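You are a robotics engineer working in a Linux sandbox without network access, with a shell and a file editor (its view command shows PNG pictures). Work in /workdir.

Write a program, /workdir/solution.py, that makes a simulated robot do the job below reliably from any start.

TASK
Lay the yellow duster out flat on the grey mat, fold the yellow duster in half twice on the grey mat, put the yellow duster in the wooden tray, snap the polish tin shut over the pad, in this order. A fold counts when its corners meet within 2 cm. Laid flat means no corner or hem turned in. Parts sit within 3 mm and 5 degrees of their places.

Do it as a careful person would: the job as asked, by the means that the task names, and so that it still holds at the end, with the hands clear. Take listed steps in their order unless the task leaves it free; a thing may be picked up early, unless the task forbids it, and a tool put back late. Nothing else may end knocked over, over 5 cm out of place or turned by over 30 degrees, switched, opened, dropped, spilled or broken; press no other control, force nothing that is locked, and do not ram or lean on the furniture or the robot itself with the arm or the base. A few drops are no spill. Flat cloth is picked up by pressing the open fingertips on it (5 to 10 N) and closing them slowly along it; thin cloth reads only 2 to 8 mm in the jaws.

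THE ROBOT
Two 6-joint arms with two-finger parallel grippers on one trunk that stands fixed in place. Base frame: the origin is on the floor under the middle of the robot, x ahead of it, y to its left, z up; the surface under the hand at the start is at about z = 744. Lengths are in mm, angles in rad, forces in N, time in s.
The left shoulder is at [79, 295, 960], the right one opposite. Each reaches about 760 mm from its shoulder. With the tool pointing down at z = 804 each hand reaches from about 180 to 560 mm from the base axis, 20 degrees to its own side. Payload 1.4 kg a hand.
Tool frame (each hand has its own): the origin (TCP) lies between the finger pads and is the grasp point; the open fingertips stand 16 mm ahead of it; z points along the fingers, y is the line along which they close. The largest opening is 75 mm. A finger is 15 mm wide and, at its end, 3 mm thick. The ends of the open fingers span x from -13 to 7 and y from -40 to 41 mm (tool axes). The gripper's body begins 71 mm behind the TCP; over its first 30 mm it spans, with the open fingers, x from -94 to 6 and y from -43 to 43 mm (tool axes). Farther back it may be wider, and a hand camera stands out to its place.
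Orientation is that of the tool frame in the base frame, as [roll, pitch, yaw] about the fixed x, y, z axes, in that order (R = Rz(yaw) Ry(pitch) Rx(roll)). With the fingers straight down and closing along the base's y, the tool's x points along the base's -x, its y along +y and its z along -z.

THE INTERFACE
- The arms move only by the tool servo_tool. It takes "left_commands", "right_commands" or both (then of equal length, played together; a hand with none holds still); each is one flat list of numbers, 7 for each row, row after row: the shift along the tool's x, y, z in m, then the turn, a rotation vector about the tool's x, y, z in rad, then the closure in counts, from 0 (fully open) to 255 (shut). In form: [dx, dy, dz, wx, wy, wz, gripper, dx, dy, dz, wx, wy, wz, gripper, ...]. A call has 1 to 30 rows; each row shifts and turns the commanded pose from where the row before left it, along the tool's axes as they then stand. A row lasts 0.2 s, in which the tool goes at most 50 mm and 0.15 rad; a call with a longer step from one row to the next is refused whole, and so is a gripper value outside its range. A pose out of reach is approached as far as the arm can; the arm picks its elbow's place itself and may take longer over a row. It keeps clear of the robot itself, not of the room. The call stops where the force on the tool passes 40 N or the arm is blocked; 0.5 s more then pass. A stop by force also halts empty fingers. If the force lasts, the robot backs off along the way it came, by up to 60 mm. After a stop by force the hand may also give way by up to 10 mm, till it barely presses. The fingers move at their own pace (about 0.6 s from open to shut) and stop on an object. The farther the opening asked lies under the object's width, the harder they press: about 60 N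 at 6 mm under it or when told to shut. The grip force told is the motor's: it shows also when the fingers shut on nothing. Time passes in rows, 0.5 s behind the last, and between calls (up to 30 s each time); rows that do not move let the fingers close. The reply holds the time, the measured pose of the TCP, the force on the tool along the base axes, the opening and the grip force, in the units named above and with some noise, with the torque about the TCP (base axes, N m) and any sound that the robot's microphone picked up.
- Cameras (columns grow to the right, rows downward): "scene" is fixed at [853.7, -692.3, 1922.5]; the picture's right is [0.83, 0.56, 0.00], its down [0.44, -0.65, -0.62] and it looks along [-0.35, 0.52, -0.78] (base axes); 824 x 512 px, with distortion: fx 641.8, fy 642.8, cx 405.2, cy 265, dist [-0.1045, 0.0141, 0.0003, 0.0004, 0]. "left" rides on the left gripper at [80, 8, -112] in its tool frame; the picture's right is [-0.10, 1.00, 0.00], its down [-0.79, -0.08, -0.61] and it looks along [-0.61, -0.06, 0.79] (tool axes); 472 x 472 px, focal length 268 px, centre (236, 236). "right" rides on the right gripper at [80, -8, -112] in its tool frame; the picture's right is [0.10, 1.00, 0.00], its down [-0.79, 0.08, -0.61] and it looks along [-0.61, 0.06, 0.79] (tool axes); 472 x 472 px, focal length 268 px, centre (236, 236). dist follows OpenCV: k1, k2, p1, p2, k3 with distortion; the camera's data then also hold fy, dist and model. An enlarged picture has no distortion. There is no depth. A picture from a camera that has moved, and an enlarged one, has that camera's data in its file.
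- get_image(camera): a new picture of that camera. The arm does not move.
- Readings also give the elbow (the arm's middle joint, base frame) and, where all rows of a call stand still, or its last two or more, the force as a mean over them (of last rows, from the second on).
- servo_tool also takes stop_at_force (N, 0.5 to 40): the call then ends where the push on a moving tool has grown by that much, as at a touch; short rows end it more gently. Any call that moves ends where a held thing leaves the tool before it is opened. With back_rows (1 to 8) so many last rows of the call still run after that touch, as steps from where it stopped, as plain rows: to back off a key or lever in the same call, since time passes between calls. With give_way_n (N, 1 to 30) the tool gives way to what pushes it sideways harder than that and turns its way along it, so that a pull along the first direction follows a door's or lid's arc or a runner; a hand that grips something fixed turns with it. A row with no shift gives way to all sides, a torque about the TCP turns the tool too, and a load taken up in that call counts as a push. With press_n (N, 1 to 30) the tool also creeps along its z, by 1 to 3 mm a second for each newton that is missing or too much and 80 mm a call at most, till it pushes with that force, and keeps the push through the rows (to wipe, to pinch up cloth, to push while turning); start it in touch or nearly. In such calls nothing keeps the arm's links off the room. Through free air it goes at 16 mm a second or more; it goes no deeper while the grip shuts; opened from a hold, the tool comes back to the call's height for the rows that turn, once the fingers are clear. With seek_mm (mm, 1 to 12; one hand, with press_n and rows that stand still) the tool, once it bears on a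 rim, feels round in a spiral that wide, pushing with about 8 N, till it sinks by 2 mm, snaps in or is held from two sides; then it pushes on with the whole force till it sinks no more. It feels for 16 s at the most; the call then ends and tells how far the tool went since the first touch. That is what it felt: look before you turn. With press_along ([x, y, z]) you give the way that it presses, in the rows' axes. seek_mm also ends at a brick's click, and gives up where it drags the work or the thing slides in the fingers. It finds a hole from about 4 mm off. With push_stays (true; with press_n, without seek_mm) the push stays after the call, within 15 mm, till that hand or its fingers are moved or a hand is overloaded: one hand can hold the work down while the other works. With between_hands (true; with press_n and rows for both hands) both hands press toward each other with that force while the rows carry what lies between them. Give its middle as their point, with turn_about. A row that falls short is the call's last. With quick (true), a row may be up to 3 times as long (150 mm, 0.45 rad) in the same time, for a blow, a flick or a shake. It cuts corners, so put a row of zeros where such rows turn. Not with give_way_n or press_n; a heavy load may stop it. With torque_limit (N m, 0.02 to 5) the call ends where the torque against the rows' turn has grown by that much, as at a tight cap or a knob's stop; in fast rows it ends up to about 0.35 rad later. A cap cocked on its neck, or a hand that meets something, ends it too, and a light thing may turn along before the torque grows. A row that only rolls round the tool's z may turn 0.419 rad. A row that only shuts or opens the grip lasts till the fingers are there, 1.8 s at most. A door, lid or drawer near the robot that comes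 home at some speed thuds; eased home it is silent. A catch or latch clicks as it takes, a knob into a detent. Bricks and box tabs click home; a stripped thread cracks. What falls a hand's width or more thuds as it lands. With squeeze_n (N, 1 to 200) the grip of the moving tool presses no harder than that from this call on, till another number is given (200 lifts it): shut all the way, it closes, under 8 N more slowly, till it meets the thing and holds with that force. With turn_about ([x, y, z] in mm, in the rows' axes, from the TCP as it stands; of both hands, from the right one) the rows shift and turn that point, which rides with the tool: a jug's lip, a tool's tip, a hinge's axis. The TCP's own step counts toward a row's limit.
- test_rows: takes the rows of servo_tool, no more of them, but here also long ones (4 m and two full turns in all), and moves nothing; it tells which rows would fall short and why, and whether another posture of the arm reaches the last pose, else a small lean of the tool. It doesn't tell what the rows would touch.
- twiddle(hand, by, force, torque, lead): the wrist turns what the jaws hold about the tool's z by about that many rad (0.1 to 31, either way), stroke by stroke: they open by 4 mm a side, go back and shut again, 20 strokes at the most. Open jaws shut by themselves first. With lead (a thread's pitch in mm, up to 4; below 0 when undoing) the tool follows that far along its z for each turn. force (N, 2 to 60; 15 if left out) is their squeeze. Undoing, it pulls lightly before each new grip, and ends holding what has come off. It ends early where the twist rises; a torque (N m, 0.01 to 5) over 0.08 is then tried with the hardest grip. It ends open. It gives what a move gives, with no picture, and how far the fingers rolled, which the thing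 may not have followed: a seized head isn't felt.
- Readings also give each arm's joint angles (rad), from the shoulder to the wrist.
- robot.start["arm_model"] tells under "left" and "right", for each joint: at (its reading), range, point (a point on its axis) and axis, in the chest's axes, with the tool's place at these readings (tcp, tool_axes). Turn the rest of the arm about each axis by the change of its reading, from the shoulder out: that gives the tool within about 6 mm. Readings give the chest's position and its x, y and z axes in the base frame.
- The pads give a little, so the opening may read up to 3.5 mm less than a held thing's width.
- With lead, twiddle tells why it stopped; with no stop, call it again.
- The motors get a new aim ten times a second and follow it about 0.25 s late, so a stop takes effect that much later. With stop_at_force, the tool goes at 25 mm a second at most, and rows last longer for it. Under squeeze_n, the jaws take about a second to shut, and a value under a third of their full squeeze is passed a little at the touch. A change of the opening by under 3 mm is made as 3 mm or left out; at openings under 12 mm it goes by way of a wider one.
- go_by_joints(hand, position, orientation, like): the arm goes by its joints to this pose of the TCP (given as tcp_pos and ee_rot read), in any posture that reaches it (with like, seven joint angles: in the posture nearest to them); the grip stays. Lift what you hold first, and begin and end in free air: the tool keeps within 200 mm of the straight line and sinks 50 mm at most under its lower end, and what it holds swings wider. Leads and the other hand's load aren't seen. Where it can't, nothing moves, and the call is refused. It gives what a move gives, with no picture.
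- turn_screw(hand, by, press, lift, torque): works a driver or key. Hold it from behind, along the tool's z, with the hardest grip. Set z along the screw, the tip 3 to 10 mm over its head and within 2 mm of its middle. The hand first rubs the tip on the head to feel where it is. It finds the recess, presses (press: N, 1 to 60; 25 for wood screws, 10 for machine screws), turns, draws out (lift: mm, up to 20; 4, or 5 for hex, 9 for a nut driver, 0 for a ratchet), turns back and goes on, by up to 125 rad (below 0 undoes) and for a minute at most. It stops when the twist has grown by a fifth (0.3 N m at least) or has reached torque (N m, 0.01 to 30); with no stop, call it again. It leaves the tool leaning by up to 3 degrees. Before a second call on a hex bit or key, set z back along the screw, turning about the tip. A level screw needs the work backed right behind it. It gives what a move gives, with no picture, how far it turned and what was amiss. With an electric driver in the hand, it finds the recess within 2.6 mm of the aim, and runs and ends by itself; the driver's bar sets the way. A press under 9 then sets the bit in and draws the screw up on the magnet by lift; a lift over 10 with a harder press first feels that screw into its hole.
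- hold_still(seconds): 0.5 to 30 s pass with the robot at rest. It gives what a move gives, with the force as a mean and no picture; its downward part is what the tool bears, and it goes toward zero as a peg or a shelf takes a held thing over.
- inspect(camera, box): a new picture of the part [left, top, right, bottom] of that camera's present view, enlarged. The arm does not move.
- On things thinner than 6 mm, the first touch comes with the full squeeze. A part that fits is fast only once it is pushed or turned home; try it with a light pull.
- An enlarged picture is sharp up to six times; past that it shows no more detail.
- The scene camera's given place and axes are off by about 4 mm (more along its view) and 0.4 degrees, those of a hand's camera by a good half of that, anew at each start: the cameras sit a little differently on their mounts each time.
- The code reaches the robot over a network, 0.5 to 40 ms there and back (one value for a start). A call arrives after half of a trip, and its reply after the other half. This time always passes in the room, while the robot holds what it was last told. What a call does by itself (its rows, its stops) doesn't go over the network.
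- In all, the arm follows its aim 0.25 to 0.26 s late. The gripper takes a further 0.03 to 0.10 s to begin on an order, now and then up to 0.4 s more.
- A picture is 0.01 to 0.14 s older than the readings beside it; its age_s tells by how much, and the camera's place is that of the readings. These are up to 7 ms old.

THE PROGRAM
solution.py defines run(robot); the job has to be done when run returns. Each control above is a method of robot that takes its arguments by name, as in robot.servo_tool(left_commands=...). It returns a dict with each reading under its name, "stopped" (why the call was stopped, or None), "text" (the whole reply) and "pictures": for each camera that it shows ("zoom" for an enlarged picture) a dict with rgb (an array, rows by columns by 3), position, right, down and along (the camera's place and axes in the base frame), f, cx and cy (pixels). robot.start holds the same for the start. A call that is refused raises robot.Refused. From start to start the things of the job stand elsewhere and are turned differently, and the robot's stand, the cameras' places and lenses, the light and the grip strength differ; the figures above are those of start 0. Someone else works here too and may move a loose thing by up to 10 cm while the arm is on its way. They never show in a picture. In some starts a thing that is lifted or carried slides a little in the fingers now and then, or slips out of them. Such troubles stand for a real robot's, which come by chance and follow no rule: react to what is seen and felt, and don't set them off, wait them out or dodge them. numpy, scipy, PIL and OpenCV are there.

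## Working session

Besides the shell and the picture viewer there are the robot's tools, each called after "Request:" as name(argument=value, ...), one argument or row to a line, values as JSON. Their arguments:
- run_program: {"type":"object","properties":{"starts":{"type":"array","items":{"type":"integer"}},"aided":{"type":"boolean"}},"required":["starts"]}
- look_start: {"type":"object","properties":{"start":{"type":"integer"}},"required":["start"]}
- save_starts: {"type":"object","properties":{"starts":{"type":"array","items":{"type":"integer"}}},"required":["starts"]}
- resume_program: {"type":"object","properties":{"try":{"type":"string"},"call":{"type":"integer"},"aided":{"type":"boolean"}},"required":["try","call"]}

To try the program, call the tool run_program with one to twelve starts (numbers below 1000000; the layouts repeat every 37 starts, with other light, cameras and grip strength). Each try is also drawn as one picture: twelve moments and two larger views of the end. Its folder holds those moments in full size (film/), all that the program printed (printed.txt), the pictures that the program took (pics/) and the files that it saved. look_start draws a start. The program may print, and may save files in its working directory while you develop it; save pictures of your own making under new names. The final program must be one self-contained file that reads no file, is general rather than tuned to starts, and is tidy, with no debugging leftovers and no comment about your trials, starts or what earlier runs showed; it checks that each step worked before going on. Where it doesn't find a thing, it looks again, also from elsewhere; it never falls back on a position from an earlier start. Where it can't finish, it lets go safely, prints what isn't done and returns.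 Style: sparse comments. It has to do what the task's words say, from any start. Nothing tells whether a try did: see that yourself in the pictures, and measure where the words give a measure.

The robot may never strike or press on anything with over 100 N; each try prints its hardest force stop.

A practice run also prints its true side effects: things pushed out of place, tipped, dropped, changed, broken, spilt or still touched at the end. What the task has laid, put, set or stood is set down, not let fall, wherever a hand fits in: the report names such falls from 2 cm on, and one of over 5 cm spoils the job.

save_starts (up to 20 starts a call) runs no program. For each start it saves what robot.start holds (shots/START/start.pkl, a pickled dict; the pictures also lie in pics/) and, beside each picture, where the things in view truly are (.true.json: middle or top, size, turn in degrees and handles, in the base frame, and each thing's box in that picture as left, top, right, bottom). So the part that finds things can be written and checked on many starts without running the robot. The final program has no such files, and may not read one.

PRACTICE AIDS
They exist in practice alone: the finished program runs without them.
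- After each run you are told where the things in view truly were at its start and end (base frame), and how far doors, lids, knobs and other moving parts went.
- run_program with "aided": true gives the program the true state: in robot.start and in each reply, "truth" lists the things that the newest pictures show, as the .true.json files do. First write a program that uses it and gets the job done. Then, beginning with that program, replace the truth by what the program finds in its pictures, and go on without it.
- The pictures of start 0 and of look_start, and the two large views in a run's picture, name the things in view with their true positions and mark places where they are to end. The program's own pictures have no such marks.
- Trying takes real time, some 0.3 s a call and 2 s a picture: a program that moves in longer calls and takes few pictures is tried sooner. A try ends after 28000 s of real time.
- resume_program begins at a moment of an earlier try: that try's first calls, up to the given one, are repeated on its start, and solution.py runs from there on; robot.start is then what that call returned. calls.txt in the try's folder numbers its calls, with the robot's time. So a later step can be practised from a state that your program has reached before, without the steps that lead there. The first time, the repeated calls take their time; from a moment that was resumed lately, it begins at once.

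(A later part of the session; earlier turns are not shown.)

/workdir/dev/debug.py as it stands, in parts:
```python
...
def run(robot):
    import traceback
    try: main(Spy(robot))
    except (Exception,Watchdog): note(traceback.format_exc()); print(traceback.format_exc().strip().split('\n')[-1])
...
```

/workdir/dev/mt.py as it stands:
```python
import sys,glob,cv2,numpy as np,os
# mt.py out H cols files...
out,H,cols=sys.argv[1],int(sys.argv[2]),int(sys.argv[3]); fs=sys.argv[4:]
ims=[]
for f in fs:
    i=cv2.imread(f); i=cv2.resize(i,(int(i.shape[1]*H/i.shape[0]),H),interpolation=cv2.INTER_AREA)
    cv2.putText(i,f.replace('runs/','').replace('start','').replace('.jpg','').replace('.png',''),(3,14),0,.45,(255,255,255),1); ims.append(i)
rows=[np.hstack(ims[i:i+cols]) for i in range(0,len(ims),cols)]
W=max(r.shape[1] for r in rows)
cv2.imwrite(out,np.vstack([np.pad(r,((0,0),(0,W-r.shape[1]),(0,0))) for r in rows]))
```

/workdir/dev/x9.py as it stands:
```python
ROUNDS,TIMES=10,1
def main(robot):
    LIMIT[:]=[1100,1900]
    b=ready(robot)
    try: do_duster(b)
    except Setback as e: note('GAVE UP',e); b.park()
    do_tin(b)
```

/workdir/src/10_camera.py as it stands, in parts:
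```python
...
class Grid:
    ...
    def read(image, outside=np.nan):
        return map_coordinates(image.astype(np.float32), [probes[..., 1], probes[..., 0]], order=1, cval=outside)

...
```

View /workdir/view/a.jpg

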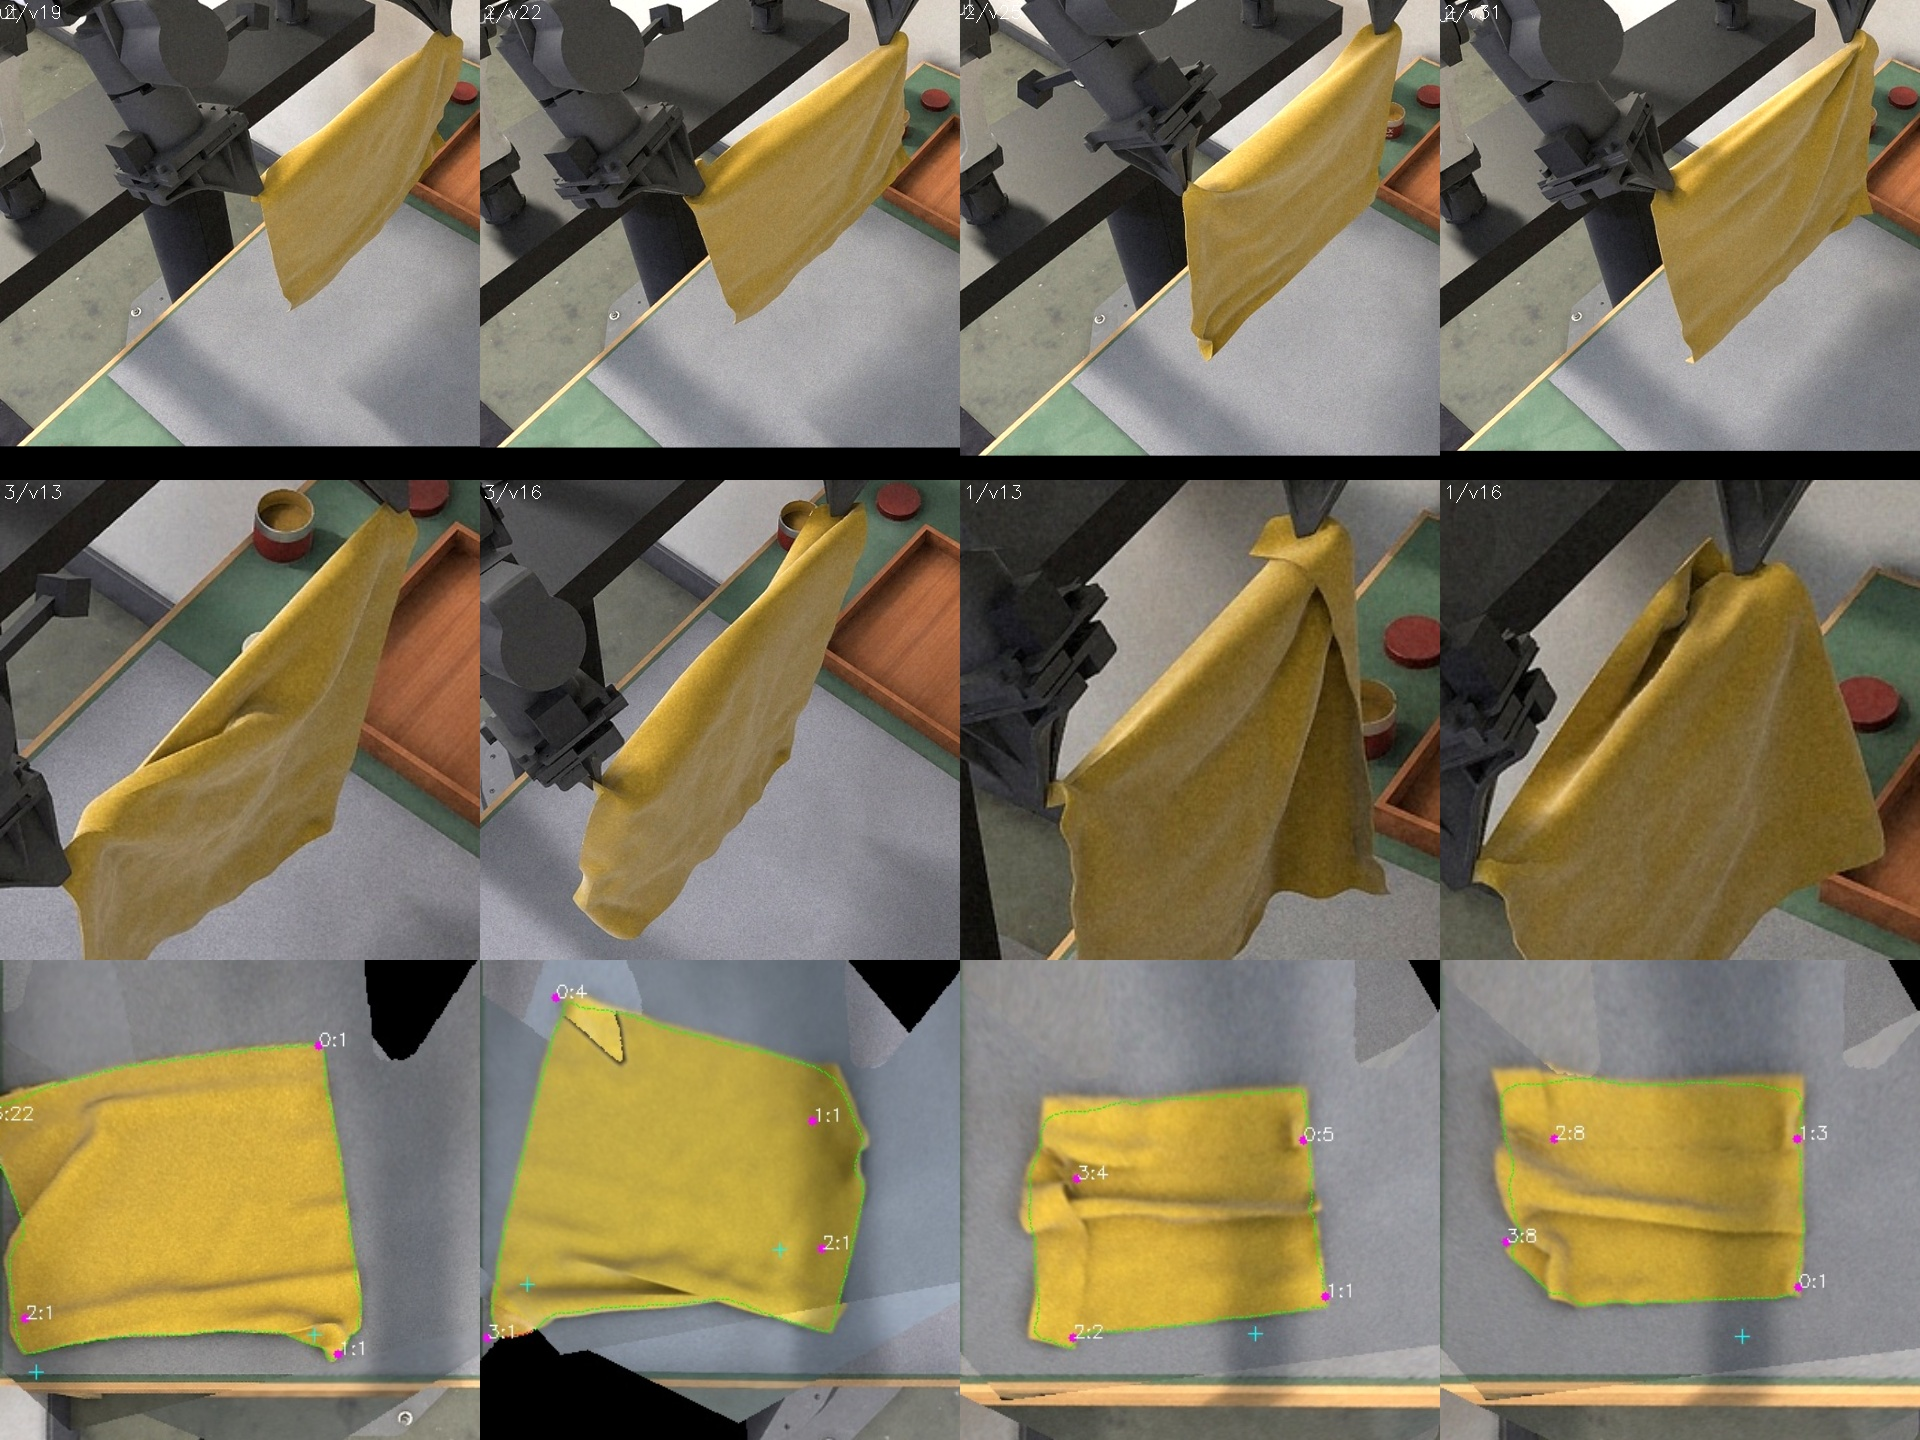

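```bash
cd /workdir; for r in runs/0[23][0-9]_start0 runs/04[0-2]_start0; do echo "$r $(grep -A1 'def fold_twice' $r/solution.py | tail -1 | cut -c12-75) $(grep -E '^PACK|^STOWED' $r/log.txt | sed -E 's/lengths.*dent/dent/; s/strip was \[[^]]*\]//; s/reach.*TRUE/TRUE/; s/TRUE.*pairs/pairs/' | tr '\n' '|')"; done | cut -c1-260; cat dev/60_creaselift.txt | sed -n '/def fold_twice/,/# stowing/p' | head -60
```

```text
runs/020_start0 Lifts the strip by the middles of its long edges and trails both 
runs/021_start0 Lifts the strip by the middles of its long edges and trails both 
runs/022_start0 Lifts the strip by the middles of its long edges and trails both 
runs/023_start0 Lifts the strip by the middles of its long edges and trails both 
runs/024_start0 Lifts the strip by the middles of its long edges and trails both 
runs/025_start0 Lifts the strip by the middles of its long edges and trails both 
runs/026_start0 Lifts the strip by the middles of its long edges and trails both 
runs/027_start0 Lifts the strip by its middle and trails both halves to the righ 
runs/028_start0 Lifts the strip by its middle and trails both halves to the righ PACK dent 33.58  pairs [ 15. 181. 114.  15.] all 305 top 787.0|STOWED dent 34.42 pairs [ 37. 139. 113.  37.] all 238 top 789.0|
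runs/029_start0 Lifts the strip by the middles of its long edges and trails both 
runs/030_start0 Lifts the strip by the middles of its long edges and trails both PACK dent 6.31  pairs [21. 21.  7.  7.] all 48 top 771.0|STOWED dent 9.55 pairs [18.  8. 11.  8.] all 34 top 776.0|
runs/031_start0 Lifts the strip by the middles of its long edges and trails both PACK dent 22.34  pairs [14. 14. 13. 13.] all 62 top 770.0|
runs/032_start0 Lifts the strip by the middles of its long edges and trails both PACK dent 62.49  pairs [24. 53. 53. 24.] all 121 top 784.0|
runs/033_start0 Takes the strip's left corners, draws it toward them and lays th 
runs/034_start0 Takes the strip's left corners, draws it toward them and lays th PACK dent 12.52  pairs [26. 12.  3.  3.] all 31 top 763.0|
runs/035_start0 Takes the strip's left corners, draws it toward them and lays th PACK dent 7.19  pairs [ 15. 256.   6.   6.] all 262 top 782.0|
runs/036_start0 Takes the strip's left corners, draws it toward them and lays th PACK dent 10.86  pairs [ 46. 222.   6.   6.] all 252 top 785.0|
runs/037_start0 Takes the strip's left corners, draws it toward them and lays th PACK dent 5.34  pairs [20. 40.  9.  9.] all 49 top 767.0|
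runs/038_start0 Takes the strip's left corners, draws it toward them and lays th PACK dent 12.39  pairs [16. 37.  8.  8.] all 47 top 779.0|
runs/039_start0 Hangs the strip from its left end, trails its free half over the PACK dent 36.56  pairs [ 93. 112. 112.  93.] all 202 top 781.0|STOWED dent 70.65 pairs [ 68. 132. 132.  68.] all 265 top 785.0|
runs/040_start0 Hangs the strip from its left end, trails its free half over the PACK dent 18.85  pairs [24. 24. 38. 49.] all 99 top 773.0|STOWED dent 76.66 pairs [25. 25. 42. 69.] all 117 top 785.0|
runs/041_start0 Takes the strip's left corners, draws it toward them and lays th PACK dent 17.35  pairs [ 17. 242.   5.   5.] all 246 top 778.0|STOWED dent 17.07 pairs [ 16. 242.   4.   4.] all 245 top 785.0|
runs/042_start0 Takes the strip's left corners, draws it toward them and lays th PACK dent 19.86  pairs [17. 35.  2.  2.] all 46 top 770.0|STOWED dent 7.18 pairs [4. 4. 2. 2.] all 22 top 767.0|
    def fold_twice(self, outline):
        """Lifts the strip by the middles of its long edges and trails both halves to the right of the crease."""
        rig, hands, work = self.rig, self.hands, self.bench.work
        strip = Rectangle(outline, work)
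        pinches = {}
        for hand, edge in ((LEFT, NEAR_EDGE), (RIGHT, FAR_EDGE)):
            middle, along = strip.middle(edge)
            pinches[hand] = Pinch(middle + BITE * across(along) - BIAS * work.y, -across(along), BITE + 8, play=0.1, tilt=TILT)
        if FAR == 'along': pinches[RIGHT] = even_pinch(middle + 7 * across(along), along, 44) #dev
        rig.go({RIGHT: (at(work.world(work.local(strip.centre) + [0, -200]), MAT_Z + 260), tool(work.yaw), None)})
        self.approach(hands.poses_for({LEFT: pinches[LEFT]}), outline, 100)
        hands.grasp(LEFT, lambda _: pinches[LEFT])
        held = {LEFT: from_attitude(vec(*work.world((-0.6, -0.4)), attitude(LEFT, *rig.pose(LEFT))[2]))}
        rig.go({LEFT: (rig.tip(LEFT) + 8 * UP, held[LEFT], None)})
        hands.hover(hands.poses_for({RIGHT: pinches[RIGHT]}), 100)
        self.look([RIGHT])
        hands.grasp(RIGHT, lambda _: pinches[RIGHT])
        peek(rig, RIGHT, 'far')
        held[RIGHT] = from_attitude(vec(*work.world((0.6, 0)), attitude(RIGHT, *rig.pose(RIGHT))[2]))
        x, y = work.local((rig.tip(LEFT) + rig.tip(RIGHT)) / 2)
        stance = {hand: (vec(-side * (hands.span() + TENSION) / 2, 0), held[hand]) for hand, side in SIDEWAYS.items()}
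        end = min(60, self.mat_y + 225)
        hands.carry(stance, [(x, y, 60), (x, y, 170), (x, end - 245, 180)], rest=3)
        note('CLEAR', clearance({hand: rig.pose(hand) for hand in HANDS}))
        snap(self, 'quarter')
        peek(rig, RIGHT, 'hang', half=130)
        stops = [(-235, 150), (-180, 120), (-44, 40), (-14, 18), (0, 10)]
        hands.carry(stance, [(x, end + side, height) for side, height in stops], step=36)
        peek(rig, RIGHT, 'laid', half=130)
        hands.let_go(HANDS, 30, 14)
        self.bench.park([RIGHT])
        rig.go({LEFT: self.bench.overlook(LEFT, work.world((x - 10, end - 80)), 360)}, rest=1)
        outline = self.look([LEFT])
        pack = Rectangle(outline, work)
        note('PACK', 'lengths', pack.lengths, 'dent', float(pack.dent), 'strip was', strip.lengths, measure())
        closeup(self, outline)
        if pack.dent > 16 or abs(pack.lengths - [strip.width / 2, strip.depth] * 2).max() > 16:
            fault('the second fold is not neat')
        return outline

    # stowing
```

```bash
cd /workdir; for s in 0 5 10 19 29; do grep -E "^STRIP|^PACK|^STOWED|^PEEK.*laid|^ENDS shift" runs/045_start$s/log.txt | sed -E 's/lengths.*TRUE/TRUE/; s/pairs.*//' | cut -c1-200; done; python3 - <<'E'
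import subprocess,glob,re
fs=[]
for s in (0,5,10,19,29):
    d=f'runs/045_start{s}'; L=open(d+'/log.txt').read()
    fs+=sorted(glob.glob(d+'/p[lr][0-9]*.jpg'),key=lambda f:f[-6:])+[f"{d}/v{int(n):02d}.jpg" for n in re.findall(r'SNAP (\d+) closeup',L)]
subprocess.run(['python3','dev/mt.py','view/a.jpg','350','4']+fs)
E
```

```text
STRIP TRUE [[523, 32, 751], [523, 34, 745], [515, -326, 745], [516, -318, 745]] 
ENDS shift [4.6 3.1] TRUE [[507, -61, 823], [514, -53, 803], [531, -163, 745], [533, -155, 745]] 
PEEK 24 right laid [ 525.6 -126.4  759. ] 2.2 [-2.9 -0.9  1. ] TRUE [[513, -132, 781], [517, -125, 760], [532, -164, 745], [533, -156, 745]] 
PEEK 25 left laid [ 377.1 -132.6  758.6] 2.0 [-0.2  0.5  1.4] TRUE [[513, -132, 781], [517, -125, 760], [532, -164, 745], [533, -156, 745]] 
PACK TRUE [[528, -162, 758], [517, -137, 758], [533, -164, 745], [534, -156, 745]] 
STOWED TRUE [[652, 157, 758], [642, 181, 760], [646, 130, 747], [648, 150, 747]] 
STRIP TRUE [[520, 23, 745], [509, 15, 756], [518, -333, 752], [518, -335, 746]] 
ENDS shift [4.1 3.8] TRUE [[502, -53, 811], [498, -61, 836], [515, -162, 752], [515, -168, 746]] 
PEEK 24 right laid [ 503.6 -121.8  757.9] 2.6 [-5.9 -0.3  0.4] TRUE [[507, -124, 764], [504, -131, 789], [515, -161, 754], [515, -168, 746]] 
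PEEK 25 left laid [ 357.4 -127.5  758.7] 2.3 [ 4.5 -1.6  0.5] TRUE [[507, -124, 764], [504, -131, 789], [515, -161, 754], [515, -168, 746]] 
PACK TRUE [[506, -158, 763], [499, -173, 754], [516, -163, 748], [515, -168, 747]] 
STOWED TRUE [[597, 231, 762], [587, 210, 758], [602, 216, 750], [602, 211, 748]] 
STRIP TRUE [[530, 15, 748], [529, 16, 745], [527, -343, 745], [526, -338, 750]] 
ENDS shift [4.2 2.3] TRUE [[516, -64, 812], [520, -61, 808], [529, -184, 745], [529, -177, 750]] 
PEEK 24 right laid [ 513.4 -146.3  757.8] 2.5 [-5.8  0.4  1.9] TRUE [[518, -142, 763], [522, -139, 758], [529, -184, 745], [530, -177, 750]] 
PEEK 25 left laid [ 367.4 -154.1  759.1] 2.2 [3.8 1.  0.7] TRUE [[518, -142, 763], [522, -139, 758], [529, -184, 745], [530, -177, 750]] 
PACK TRUE [[527, -175, 771], [528, -163, 761], [529, -184, 745], [530, -177, 750]] 
STOWED TRUE [[518, 87, 761], [516, 104, 758], [519, 82, 747], [519, 86, 750]] 
STRIP TRUE [[553, 35, 757], [550, -312, 746], [548, -315, 745], [555, 44, 747]] 
ENDS shift [11.3 -1.9] TRUE [[519, -39, 817], [539, -146, 746], [537, -148, 745], [514, -26, 798]] 
PEEK 27 right laid [ 532.5 -124.   757.9] 3.6 [-4.2  1.   2.9] TRUE [[532, -115, 772], [539, -148, 746], [538, -149, 745], [524, -103, 755]] 
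PEEK 28 left laid [ 387.3 -133.6  759.7] 2.6 [7.  0.4 0.9] TRUE [[532, -115, 772], [539, -148, 746], [538, -149, 745], [524, -103, 755]] 
PACK TRUE [[558, -148, 754], [537, -149, 747], [537, -149, 745], [544, -137, 768]] 
STOWED TRUE [[698, 215, 750], [681, 217, 749], [681, 219, 747], [702, 246, 769]] 
STRIP TRUE [[529, -337, 747], [525, -338, 745], [534, 20, 745], [518, 2, 764]] 
ENDS shift [ 1.7 -0.1] TRUE [[544, -157, 746], [541, -161, 745], [519, -37, 801], [528, -54, 835]] 
PEEK 25 right laid [ 521.  -118.1  758.8] 2.2 [-4.8 -1.1 -0.2] TRUE [[544, -159, 747], [541, -161, 745], [520, -112, 754], [532, -127, 788]] 
PEEK 26 left laid [ 373.6 -133.5  758.5] 2.2 [2.6 0.3 1.7] TRUE [[544, -159, 747], [541, -161, 745], [520, -112, 754], [532, -127, 788]] 
PACK TRUE [[544, -158, 746], [541, -161, 745], [531, -143, 775], [538, -166, 745]] 
STOWED TRUE [[550, 201, 749], [549, 201, 747], [559, 222, 763], [545, 200, 750]] 
```

View /workdir/view/a.jpg

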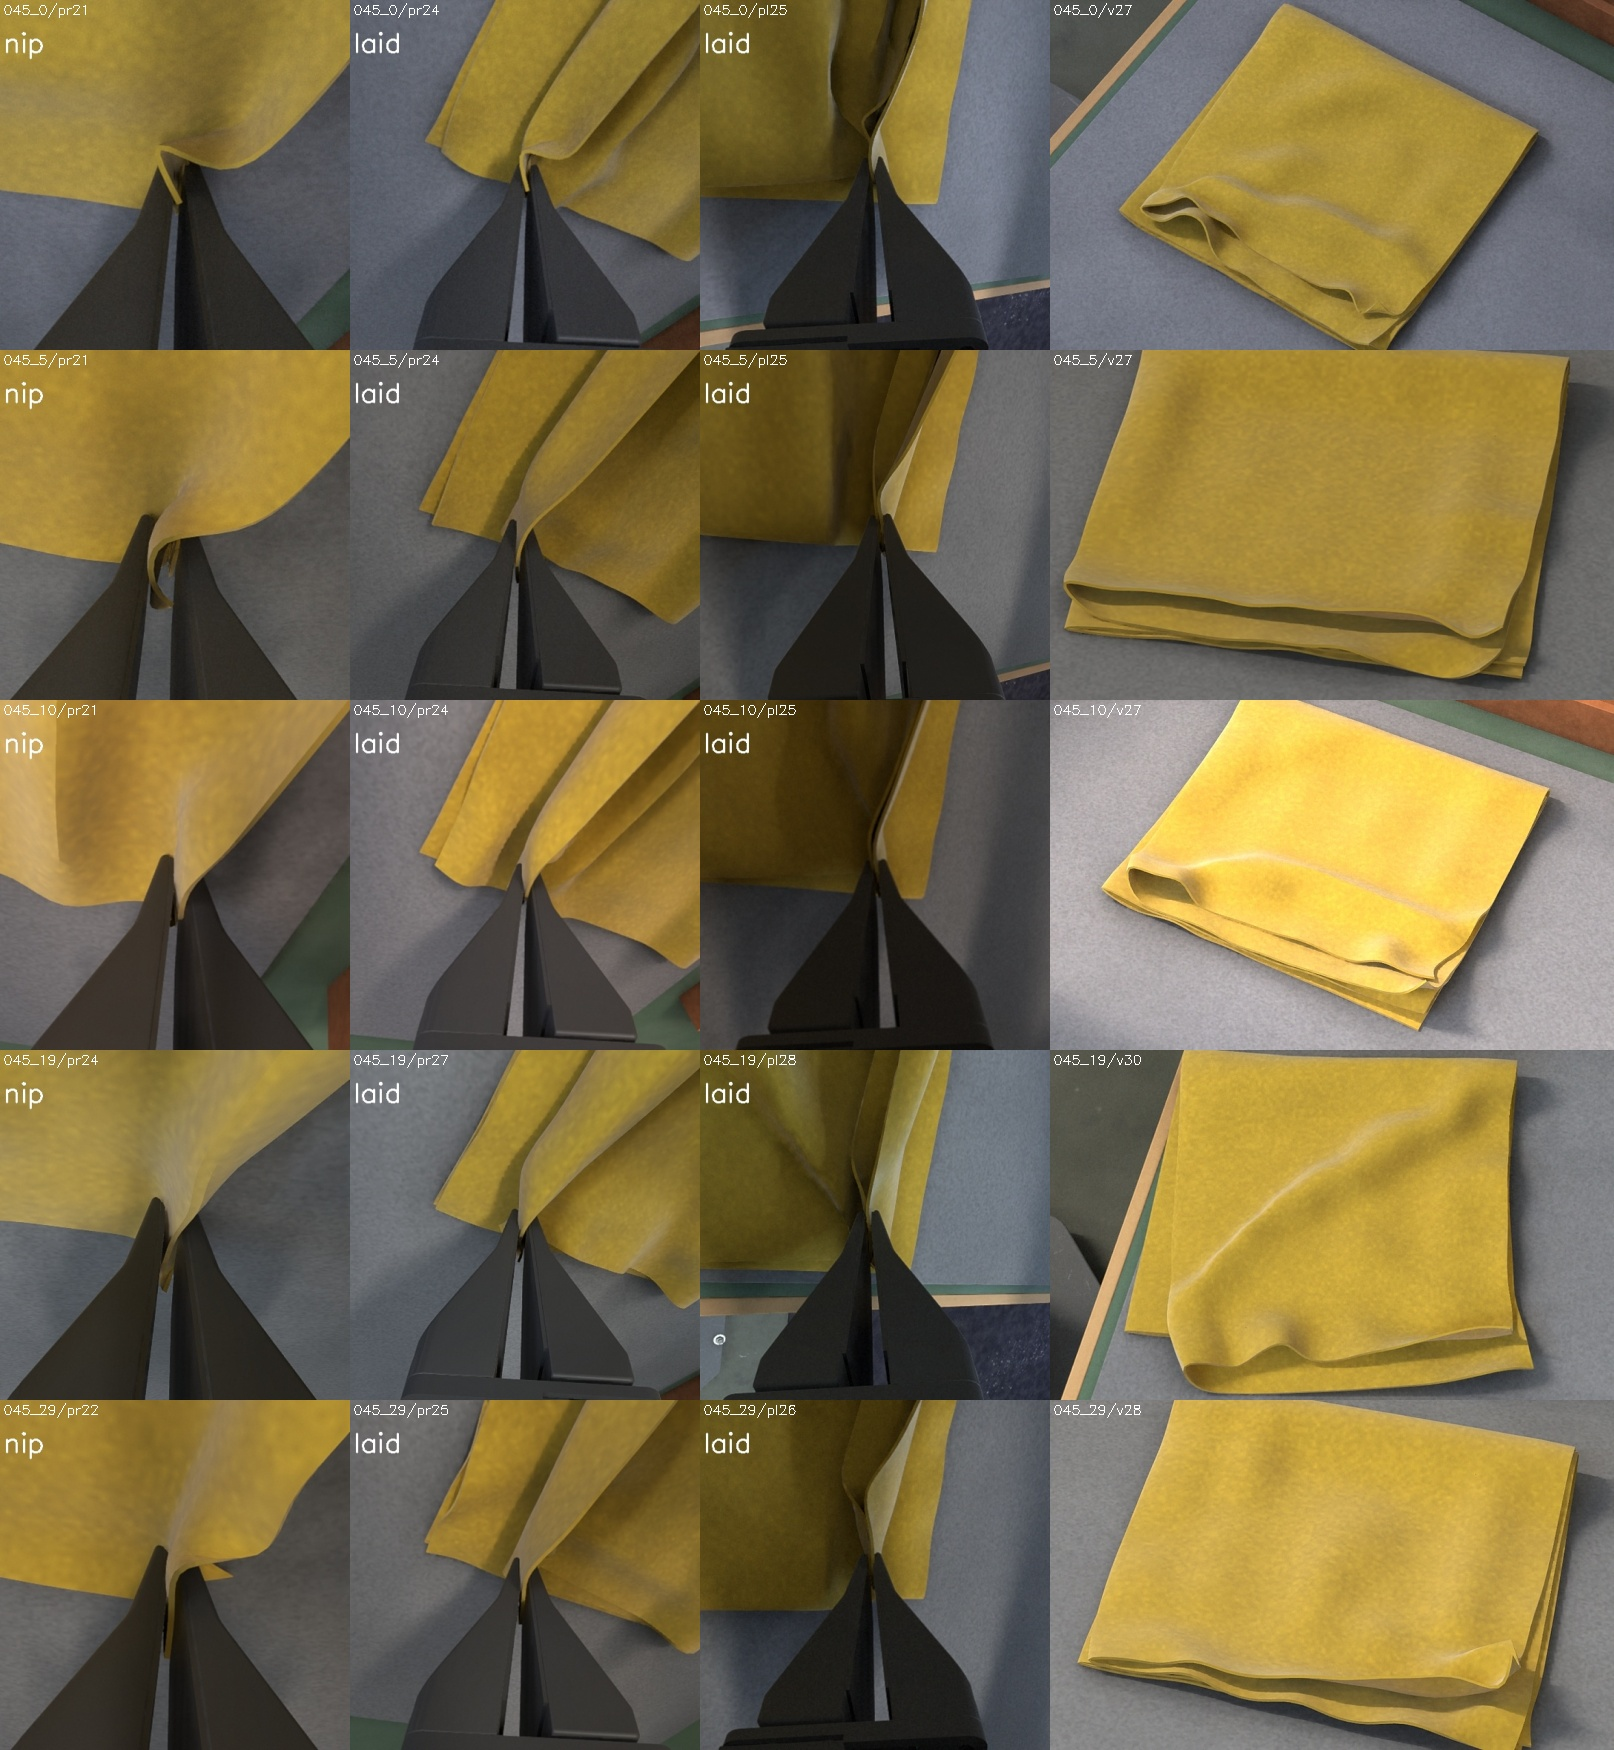

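```bash
cd /workdir && wc -l src/*.py dev/debug.py dev/x9.py && cat src/60_duster.py
```

```text
  152 src/00_geometry.py
  198 src/10_camera.py
  193 src/20_rig.py
  147 src/30_outline.py
  108 src/40_bench.py
  207 src/50_hands.py
  328 src/60_duster.py
  226 src/70_tin.py
   29 src/80_run.py
  110 dev/debug.py
    7 dev/x9.py
 1705 total
# ---------------------------------------------------------------- the duster

NEAR_EDGE, RIGHT_EDGE, FAR_EDGE, LEFT_EDGE = range(4)
TRAY_SIDE, TRAY_INSIDE, TRAY_RIM = 240.0, 226.0, 770.0
SIDEWAYS = {LEFT: 1, RIGHT: -1}


class Duster:
    """Spreading, folding and stowing the duster. Places are in the work frame, which is square with the mat."""

    def __init__(self, bench):
        self.bench, self.rig, self.hands = bench, bench.rig, Hands(bench)
        self.mat_x, self.mat_y = bench.work.local(bench.mat.origin)
        self.near = self.mat_x - MAT_HALF[0]
        self.front = np.clip(290, self.near + 12, self.near + 110)
        self.middle = np.clip(0, self.mat_y - 58, self.mat_y + 58)
        self.chance = np.random.default_rng(0)

    def look(self, *cameras):
        bench = self.bench
        result = Outline(bench.mat, [bench.scene_view() if camera == SCENE else bench.sighted(camera) for camera in cameras])
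        show(self.bench, result)
        return result

    def survey(self, x=150):
        spots = {hand: self.bench.work.world((self.front + x, self.middle + 110 * side)) for hand, side in SIDEWAYS.items()}
        self.rig.go({hand: self.bench.overlook(hand, spot) for hand, spot in spots.items()}, rest=1)
        return self.look(SCENE, *HANDS)

    def approach(self, poses, outline, height=70):
        """Hovers over the poses and makes sure that the duster still lies as it did."""
        if not poses:
            raise Setback('the duster is out of reach')
        self.hands.hover(poses, height)
        close = self.look(SCENE, *poses)
        if close.strayed(outline) > 12:
            raise Setback('the duster has been moved')
        return close

    def corners_seen(self, camera, *guesses):
        """These corners as the camera sees them now."""
        points = [tip.point for tip in self.look(camera).tips() if tip.angle < 2.1]
        return [min(points + [guess], key=lambda point: 18 if point is guess else norm(point - guess)) for guess in guesses]

    def stance(self, span):
        """The hands side by side, each turned as the line between them is."""
        rig, work = self.rig, self.bench.work
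        turned = wrap(work.yaw + np.pi / 2 - heading(rig.tip(LEFT) - rig.tip(RIGHT)))
        return {hand: (vec(0, side * span / 2), tool(np.clip(attitude(hand, *rig.pose(hand))[2] + turned, -1.6, 1.6)))
                for hand, side in SIDEWAYS.items()}

    def square_stance(self, span):
        """The hands side by side, closing across the line between them."""
        rig, yaw = self.rig, self.bench.work.yaw
        return {hand: (vec(0, side * span / 2), tool(yaw + np.pi / 2 * np.sign(wrap(attitude(hand, *rig.pose(hand))[2] - yaw))))
                for hand, side in SIDEWAYS.items()}

    # spreading

    def spread(self, rounds):
        """Hangs the duster from its nearest tips and trails it over the mat until a whole hem shows, then lays it out."""
        lays, fetched = 0, False
        for count in range(rounds):
            outline = self.survey()
            if self.lies_flat(outline):
                return outline
            tips = [tip for tip in outline.tips() if self.bench.on_mat(tip.point + 15 * tip.inward, (4, 6))]
            hem = self.near_hem(outline, tips) if lays < 2 else None
            lays = lays + 1 if hem else 0
            try:
                if hem:
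                    self.lay_out(hem, outline)
                    continue
                pair = self.choose_pair(outline, tips, 0.03 * max(count - 4, 0), 0 if fetched else 1.75)
                fetched = pair is None
                if pair:
                    self.trail(pair, outline)
                else:
                    self.fetch(outline, tips, high=count > 0)
            except Setback as setback:
                note('SETBACK', setback)
                self.hands.give_back()
        raise Setback('the duster does not lie flat')

    def lies_flat(self, outline):
        shape = Rectangle(outline, self.bench.work)
        note('SURVEY', 'lengths', shape.lengths, 'dent', float(shape.dent), 'area', float(outline.area / SIDE ** 2), 'yaw', shape.yaw * 57.3, measure())
        return shape.dent < 10 and shape.misfit(SIDE, SIDE) < 11 and self.bench.on_mat(shape.corners, -4)

    def near_hem(self, outline, tips):
        """Each hand's corner, if a whole hem lies straight on the near side."""
        work = self.bench.work
        for left, right in itertools.permutations([tip for tip in tips if tip.quality > 0.6 and tip.blunt < 7], 2):
            line = right.point - left.point
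            hem = Frame(left.point, heading(line))
            along, back = hem.local(outline.rim).T
            front = (along > 20) & (along < norm(line) - 20) & (back < 60)
            if abs(norm(line) - SIDE + 6) < 22 and hem.y @ work.x > 0.8 and front.any() and abs(back[front]).max() < 22:
                return {LEFT: left.point, RIGHT: right.point}
        return None

    def lay_out(self, corners, outline):
        """Flings the duster out by its near corners and draws it onto the mat."""
        hands, front, y = self.hands, self.front, self.middle
        note('LAY out')
        hem = Frame(corners[LEFT], heading(corners[RIGHT] - corners[LEFT]))
        self.approach(hands.poses_for({hand: hem_pinch(corners[hand], side * hem.x, hem.y)
                                       for hand, side in SIDEWAYS.items()}), outline)
        for hand, side in SIDEWAYS.items():
            hands.grasp(hand, lambda _: hem_pinch(*self.corners_seen(hand, corners[hand]), side * hem.x, hem.y))
        hands.lift(HANDS, 60)
        stance = self.square_stance(SIDE - 2 * HEM_INSET + 13)
        hands.carry(stance, [(500, y, 365)], rest=3)
        snap(self, 'taut')
        fling = ((590, 370), (675, 370), (715, 355), (680, 285), (600, 195), (front + 190, 130))
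        hands.carry(stance, [(x, y, height) for x, height in fling], quick=True)
        hands.carry(stance, [(front + HEM_BITE + x, y, height) for x, height in ((26, 50), (-4, 22), (8, 6))], step=40)
        hands.smooth_out()

    def choose_pair(self, outline, tips, whim, least):
        """The two tips that most likely are neighbouring corners and that the hands can take together."""
        ahead = outline.rim @ self.bench.work.x

        def worth(tip):
            x = tip.point @ self.bench.work.x
            return tip.quality + min(ahead.max() - x, 220) / 400 + 0.3 * (x < ahead.min() + 25) * (tip.angle < 2.3)

        def merit(left, right):
            return (worth(left) + worth(right) + 0.7 * (left.link(right) + right.link(left))
                    + np.interp(norm(left.point - right.point), (170, 340, 420), (0, 0.3, -0.2)) + self.chance.normal(0, whim))

        def uncrossed(left, right):
            forward, aside = left.point - right.point
            return np.hypot(forward, aside) > 170 and aside > (60 if forward < 0 else -0.15 * forward)

        pairs = [(merit(*pair), *pair) for pair in itertools.permutations(tips, 2) if uncrossed(*pair)]
        for score, left, right in sorted(pairs, key=lambda pair: -pair[0])[:20]:
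            for others in ((right.point, left.point), (None, None)):
                choice = dict(zip(HANDS, zip((left, right), others)))
                if score > least and self.hands.poses_for({hand: tip_pinch(*aim) for hand, aim in choice.items()}):
                    note('LAY pair', round(score, 2), left.point, right.point, 'q', float(left.quality), float(right.quality), 'links', float(left.link(right)), float(right.link(left)), others[0] is not None)
                    return choice
        return None

    def take_tips(self, choice, outline):
        """Pinches each hand's (tip, other point) where a close look shows it."""
        close = self.approach(self.hands.poses_for({hand: tip_pinch(*aim) for hand, aim in choice.items()}), outline)
        for hand, (tip, other) in choice.items():
            def aim(attempt):
                tips = (self.look(SCENE, hand) if attempt else close).tips()
                seen = min(tips + [tip], key=lambda found: norm(found.point - tip.point) + 25 * (found is tip))
                seen.quality = tip.quality
                pinch = tip_pinch(seen, other if attempt < 2 else None)
                return pinch if self.hands.pose_for(hand, pinch) else tip_pinch(tip, other)

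            self.hands.grasp(hand, aim)
        self.hands.lift(choice, 70)

    def trail(self, choice, outline):
        """Hangs the duster from two tips and draws it away over the mat, so that its free corners lie nearest."""
        hands = self.hands
        self.take_tips(choice, outline)
        span = hands.span()
        hands.carry(self.stance(span - 5), [(480, min(self.middle - 25, self.mat_y + 215 - span / 2), 380)])
        span = hands.stretch(430)
        stance = self.stance(span)
        snap(self, 'taut')
        y, hem = min(self.middle - 25, self.mat_y + 205 - span / 2), max(self.front + 25, 345)
        stops = ((-90, 385), (-75, 335), (135, 255), (10, 205), (225, 90), (200, 14))
        hands.carry(stance, [(hem + x, y, height) for x, height in stops])
        hands.let_go(HANDS)

    def fetch(self, outline, tips, high):
        """Draws the duster across the mat by one tip, to where both hands can get at it."""
        rig, hands, work = self.rig, self.hands, self.bench.work
        goal = work.world((max(self.front, 330) + 130, self.middle - 20))
        way = unit(goal - outline.centre) if norm(goal - outline.centre) > 40 else -work.y
        aims = [(hand, tip) for tip in tips or outline.tips() for hand in HANDS if hands.pose_for(hand, tip_pinch(tip))]
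        if not aims:
            raise Setback('the duster is out of reach')
        if high:
            hand, tip = max(aims, key=lambda aim: aim[1].quality + 0.2 * (aim[0] == RIGHT) + self.chance.normal(0, 0.1))
        else:
            hand, tip = max(aims, key=lambda aim: aim[1].point @ way + 60 * ((aim[0] == RIGHT) == (way[1] < 0)))
        note('FETCH', hand, high, tip.point)
        self.bench.park(set(HANDS) - {hand})
        self.take_tips({hand: (tip, None)}, outline)
        if high:
            x, side = max(self.front + 50, 350), -SIDEWAYS[hand]
            stops = [(x + 60, 0, 400), (x, 150, 400), (x + 50, -40, 200), (x + 130, -190, 70), (x + 140, -200, 12)]
            hands.carry({hand: (vec(0, 0), tool(0))}, [(x, self.mat_y + side * y, height) for x, y, height in stops])
        else:
            end = self.bench.mat.local(rig.tip(hand)[:2] + goal - outline.centre + 80 * way)
            end = self.bench.mat.world(np.clip(end, -190, 190))
            end[0] = np.clip(end[0], 340, 580)
            rig.go({hand: [(at(end, MAT_Z + height), None, None) for height in (70, 12)]})
        hands.let_go([hand])

    # folding

    def fold_once(self, outline):
        """Lifts the duster by the middles of its sides and trails both halves away from the crease."""
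        hands, work = self.hands, self.bench.work
        flat = Rectangle(outline, work)
        sides = {LEFT: flat.corners[[0, 3]], RIGHT: flat.corners[[1, 2]]}

        def pinch(hand, near, far):
            out = unit(near - far)
            return even_pinch((near + far) / 2 + SIDEWAYS[hand] * 12 * across(out), out)

        self.approach(hands.poses_for({hand: pinch(hand, *sides[hand]) for hand in HANDS}), outline, 140)
        for hand in HANDS:
            hands.grasp(hand, lambda _: pinch(hand, *self.corners_seen(hand, *sides[hand])))
        hands.lift(HANDS, 200)
        stance = self.square_stance(SIDE - 2 * 12 + 5)
        crease, y = max(self.near + 16, 340), np.clip(-145, self.mat_y - 62, self.mat_y + 62)
        hands.carry(stance, [(crease + 280, y, 200)], rest=3)
        snap(self, 'half')
        stops = [(265, 160), (205, 130), (60, 40), (30, 16), (16, 7)]
        hands.carry(stance, [(crease + x, y, height) for x, height in stops], step=36)
        hands.let_go(HANDS, 30, 14)
        outline = self.survey(crease + 85 - self.front)
        strip = Rectangle(outline, work)
        note('STRIP', 'lengths', strip.lengths, 'dent', float(strip.dent), 'flat was', flat.lengths, measure())
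        if strip.dent > 14 or abs(strip.lengths - [flat.width, flat.depth / 2] * 2).max() > 14:
            fault('the first fold is not neat')
        return outline

    def fold_twice(self, outline):
        """Takes the strip's left corners, draws it toward them and lays them on its right corners."""
        rig, hands, work = self.rig, self.hands, self.bench.work
        strip = Rectangle(outline, work)
        frame = Frame((0, 0), strip.yaw)

        def pinch(hand, corner):
            inner, facing, out = {LEFT: ((18, -23), -2.5, 2.21), RIGHT: ((-18, -31), 0.15, 1.72)}[hand]
            return Pinch(corner + frame.world(inner), toward(strip.yaw + out), 41, play=0.2 if hand == LEFT else 0.05, facing=strip.yaw + facing, thickness=2)

        def held(*attitudes):
            return {hand: from_attitude(vec(*work.world((x, y)), work.yaw + azimuth)) for hand, (x, y, azimuth) in zip(HANDS, attitudes)}

        def carry(tips, attitudes, stops):
            hands.carry({hand: (work.local(tips[hand]), attitudes[hand]) for hand in tips}, stops, step=36, rest=2)

        raised, low = held((-0.5, -0.56, -2.3), (0.5, -0.1, 0.4)), held((-0.45, -0.4, -2.75), (0.2, 0, 0.45))
        rig.go({RIGHT: (at(work.world(work.local(strip.centre) + [0, -150]), MAT_Z + 260), tool(work.yaw), None)})
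        for hand, index in zip(HANDS, (0, 3)):
            self.approach(hands.poses_for({hand: pinch(hand, strip.corners[index])}), outline, 75)
            hands.grasp(hand, lambda _: pinch(hand, self.look(SCENE, hand).corner(strip.corners[index], strip.inward(index))))
            if hand == RIGHT: peek(rig, hand, 'nip')
            if hand == LEFT:
                rig.go({LEFT: (rig.tip(LEFT) + 10 * UP, raised[LEFT], None)})
        note('CLEAR', clearance({hand: rig.pose(hand) for hand in HANDS}))
        tips = {hand: rig.tip(hand)[:2] for hand in HANDS}
        drag = min(self.mat_y + 240, 30) - work.local(strip.centre)[1]
        carry(tips, raised, [(0, -5, 70), (0, drag - 133, 220), (0, drag - 150, 165)])
        note('CLEAR', clearance({hand: rig.pose(hand) for hand in HANDS}))
        guesses = strip.corners[[1, 2]] + drag * work.y
        seen = self.look(SCENE)
        ends = [seen.corner(guess, strip.inward(index), 40) for guess, index in zip(guesses, (1, 2))]
        note('ENDS guessed', guesses.ravel(), 'seen', np.ravel(ends), measure())
        tips = {hand: end + frame.world(inset) for hand, end, inset in zip(HANDS, ends, ((10, 28), (-18, 36)))}
        carry(tips, low, [(0, 125, 115), (0, 75, 60)])
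        shift = self.look(RIGHT).corner(ends[1], strip.inward(2)) - ends[1]
        note('ENDS shift', shift, measure())
        tips = {hand: tip + shift for hand, tip in tips.items()}
        carry(tips, low, [(0, 45, 26), (0, 0, 15)])
        rig.settle({hand: (at(tips[hand], MAT_Z + 14), None, None) for hand in HANDS})
        peek(rig, RIGHT, 'laid', half=130)
        peek(rig, LEFT, 'laid', half=130)
        rig.move({hand: [(rig.tip(hand) - at(10 * frame.y, -2), None, closure(22)),
                         (rig.tip(hand) - at(30 * frame.y, -8), None, None)] for hand in HANDS}, rows=3)
        hands.withdraw(HANDS)
        hem = np.mean(ends, 0) + shift
        self.bench.park([RIGHT])
        rig.go({LEFT: self.bench.overlook(LEFT, hem + 90 * work.y, 360)}, rest=1)
        outline = self.look(LEFT)
        pack = Rectangle(outline, work)
        note('PACK', 'lengths', pack.lengths, 'dent', float(pack.dent), 'strip was', strip.lengths, measure())
        closeup(self, outline)
        if pack.dent > 16 or abs(pack.lengths - [strip.width / 2, strip.depth] * 2).max() > 16:
            fault('the second fold is not neat')
        return outline

    # stowing

    def find_tray(self):
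        bench, rig = self.bench, self.rig
        for spot in ((0, 400), (-60, 330), (40, 470)):
            rig.go({LEFT: bench.overlook(LEFT, bench.mat.world(spot), 440)}, rest=1)
            tray = self.tray_in([bench.sighted(LEFT), bench.scene_view()])
            if tray:
                return tray
        raise Setback('the wooden tray is not in sight')

    def tray_in(self, views):
        """The tray's frame, or None."""
        try:
            outline = Outline(Frame(self.bench.mat.world((0, 300)), self.bench.mat.yaw), views, View.wooden, TRAY_RIM - 3, 3)
        except Setback:
            return None
        shape = Rectangle(outline, self.bench.work)
        note('TRAY', shape.centre, shape.lengths, float(shape.dent), true('wooden tray'))
        return Frame(shape.centre, shape.yaw) if shape.misfit(TRAY_SIDE, TRAY_SIDE) < 25 else None

    def stow(self, outline):
        """Takes the folded duster by its crease and trails it over the tray's rim."""
        rig, hands, bench = self.rig, self.hands, self.bench
        pack = Rectangle(outline, bench.work)
        tray = self.find_tray()
        middle, along = pack.middle(LEFT_EDGE)
        pinch = Pinch(middle + 34 * across(along), -across(along), 46, thickness=4)
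        self.approach(hands.poses_for({LEFT: pinch}), outline)
        hands.grasp(LEFT, lambda _: pinch)
        hands.lift([LEFT], 50)
        snap(self, 'stow')
        tray = self.tray_in([bench.scene_view()]) or tray
        stops = [(-165, 55), (-120, 75), (55, 75), (72, 12)]
        rig.go({LEFT: [(at(tray.world((0, y)), MAT_Z + height), tool(tray.yaw), None) for y, height in stops]}, step=30)
        hands.confirm([LEFT])
        hands.let_go([LEFT], 30, 8)
        rig.go({LEFT: bench.overlook(LEFT, tray.origin, 380)}, rest=1)
        outline = self.look(LEFT)
        tray = self.tray_in(outline.views) or tray
        pack = Rectangle(outline, tray)
        note('STOWED', 'lengths', pack.lengths, 'dent', float(pack.dent), 'reach', tray.local(outline.rim).min(0), tray.local(outline.rim).max(0), measure())
```

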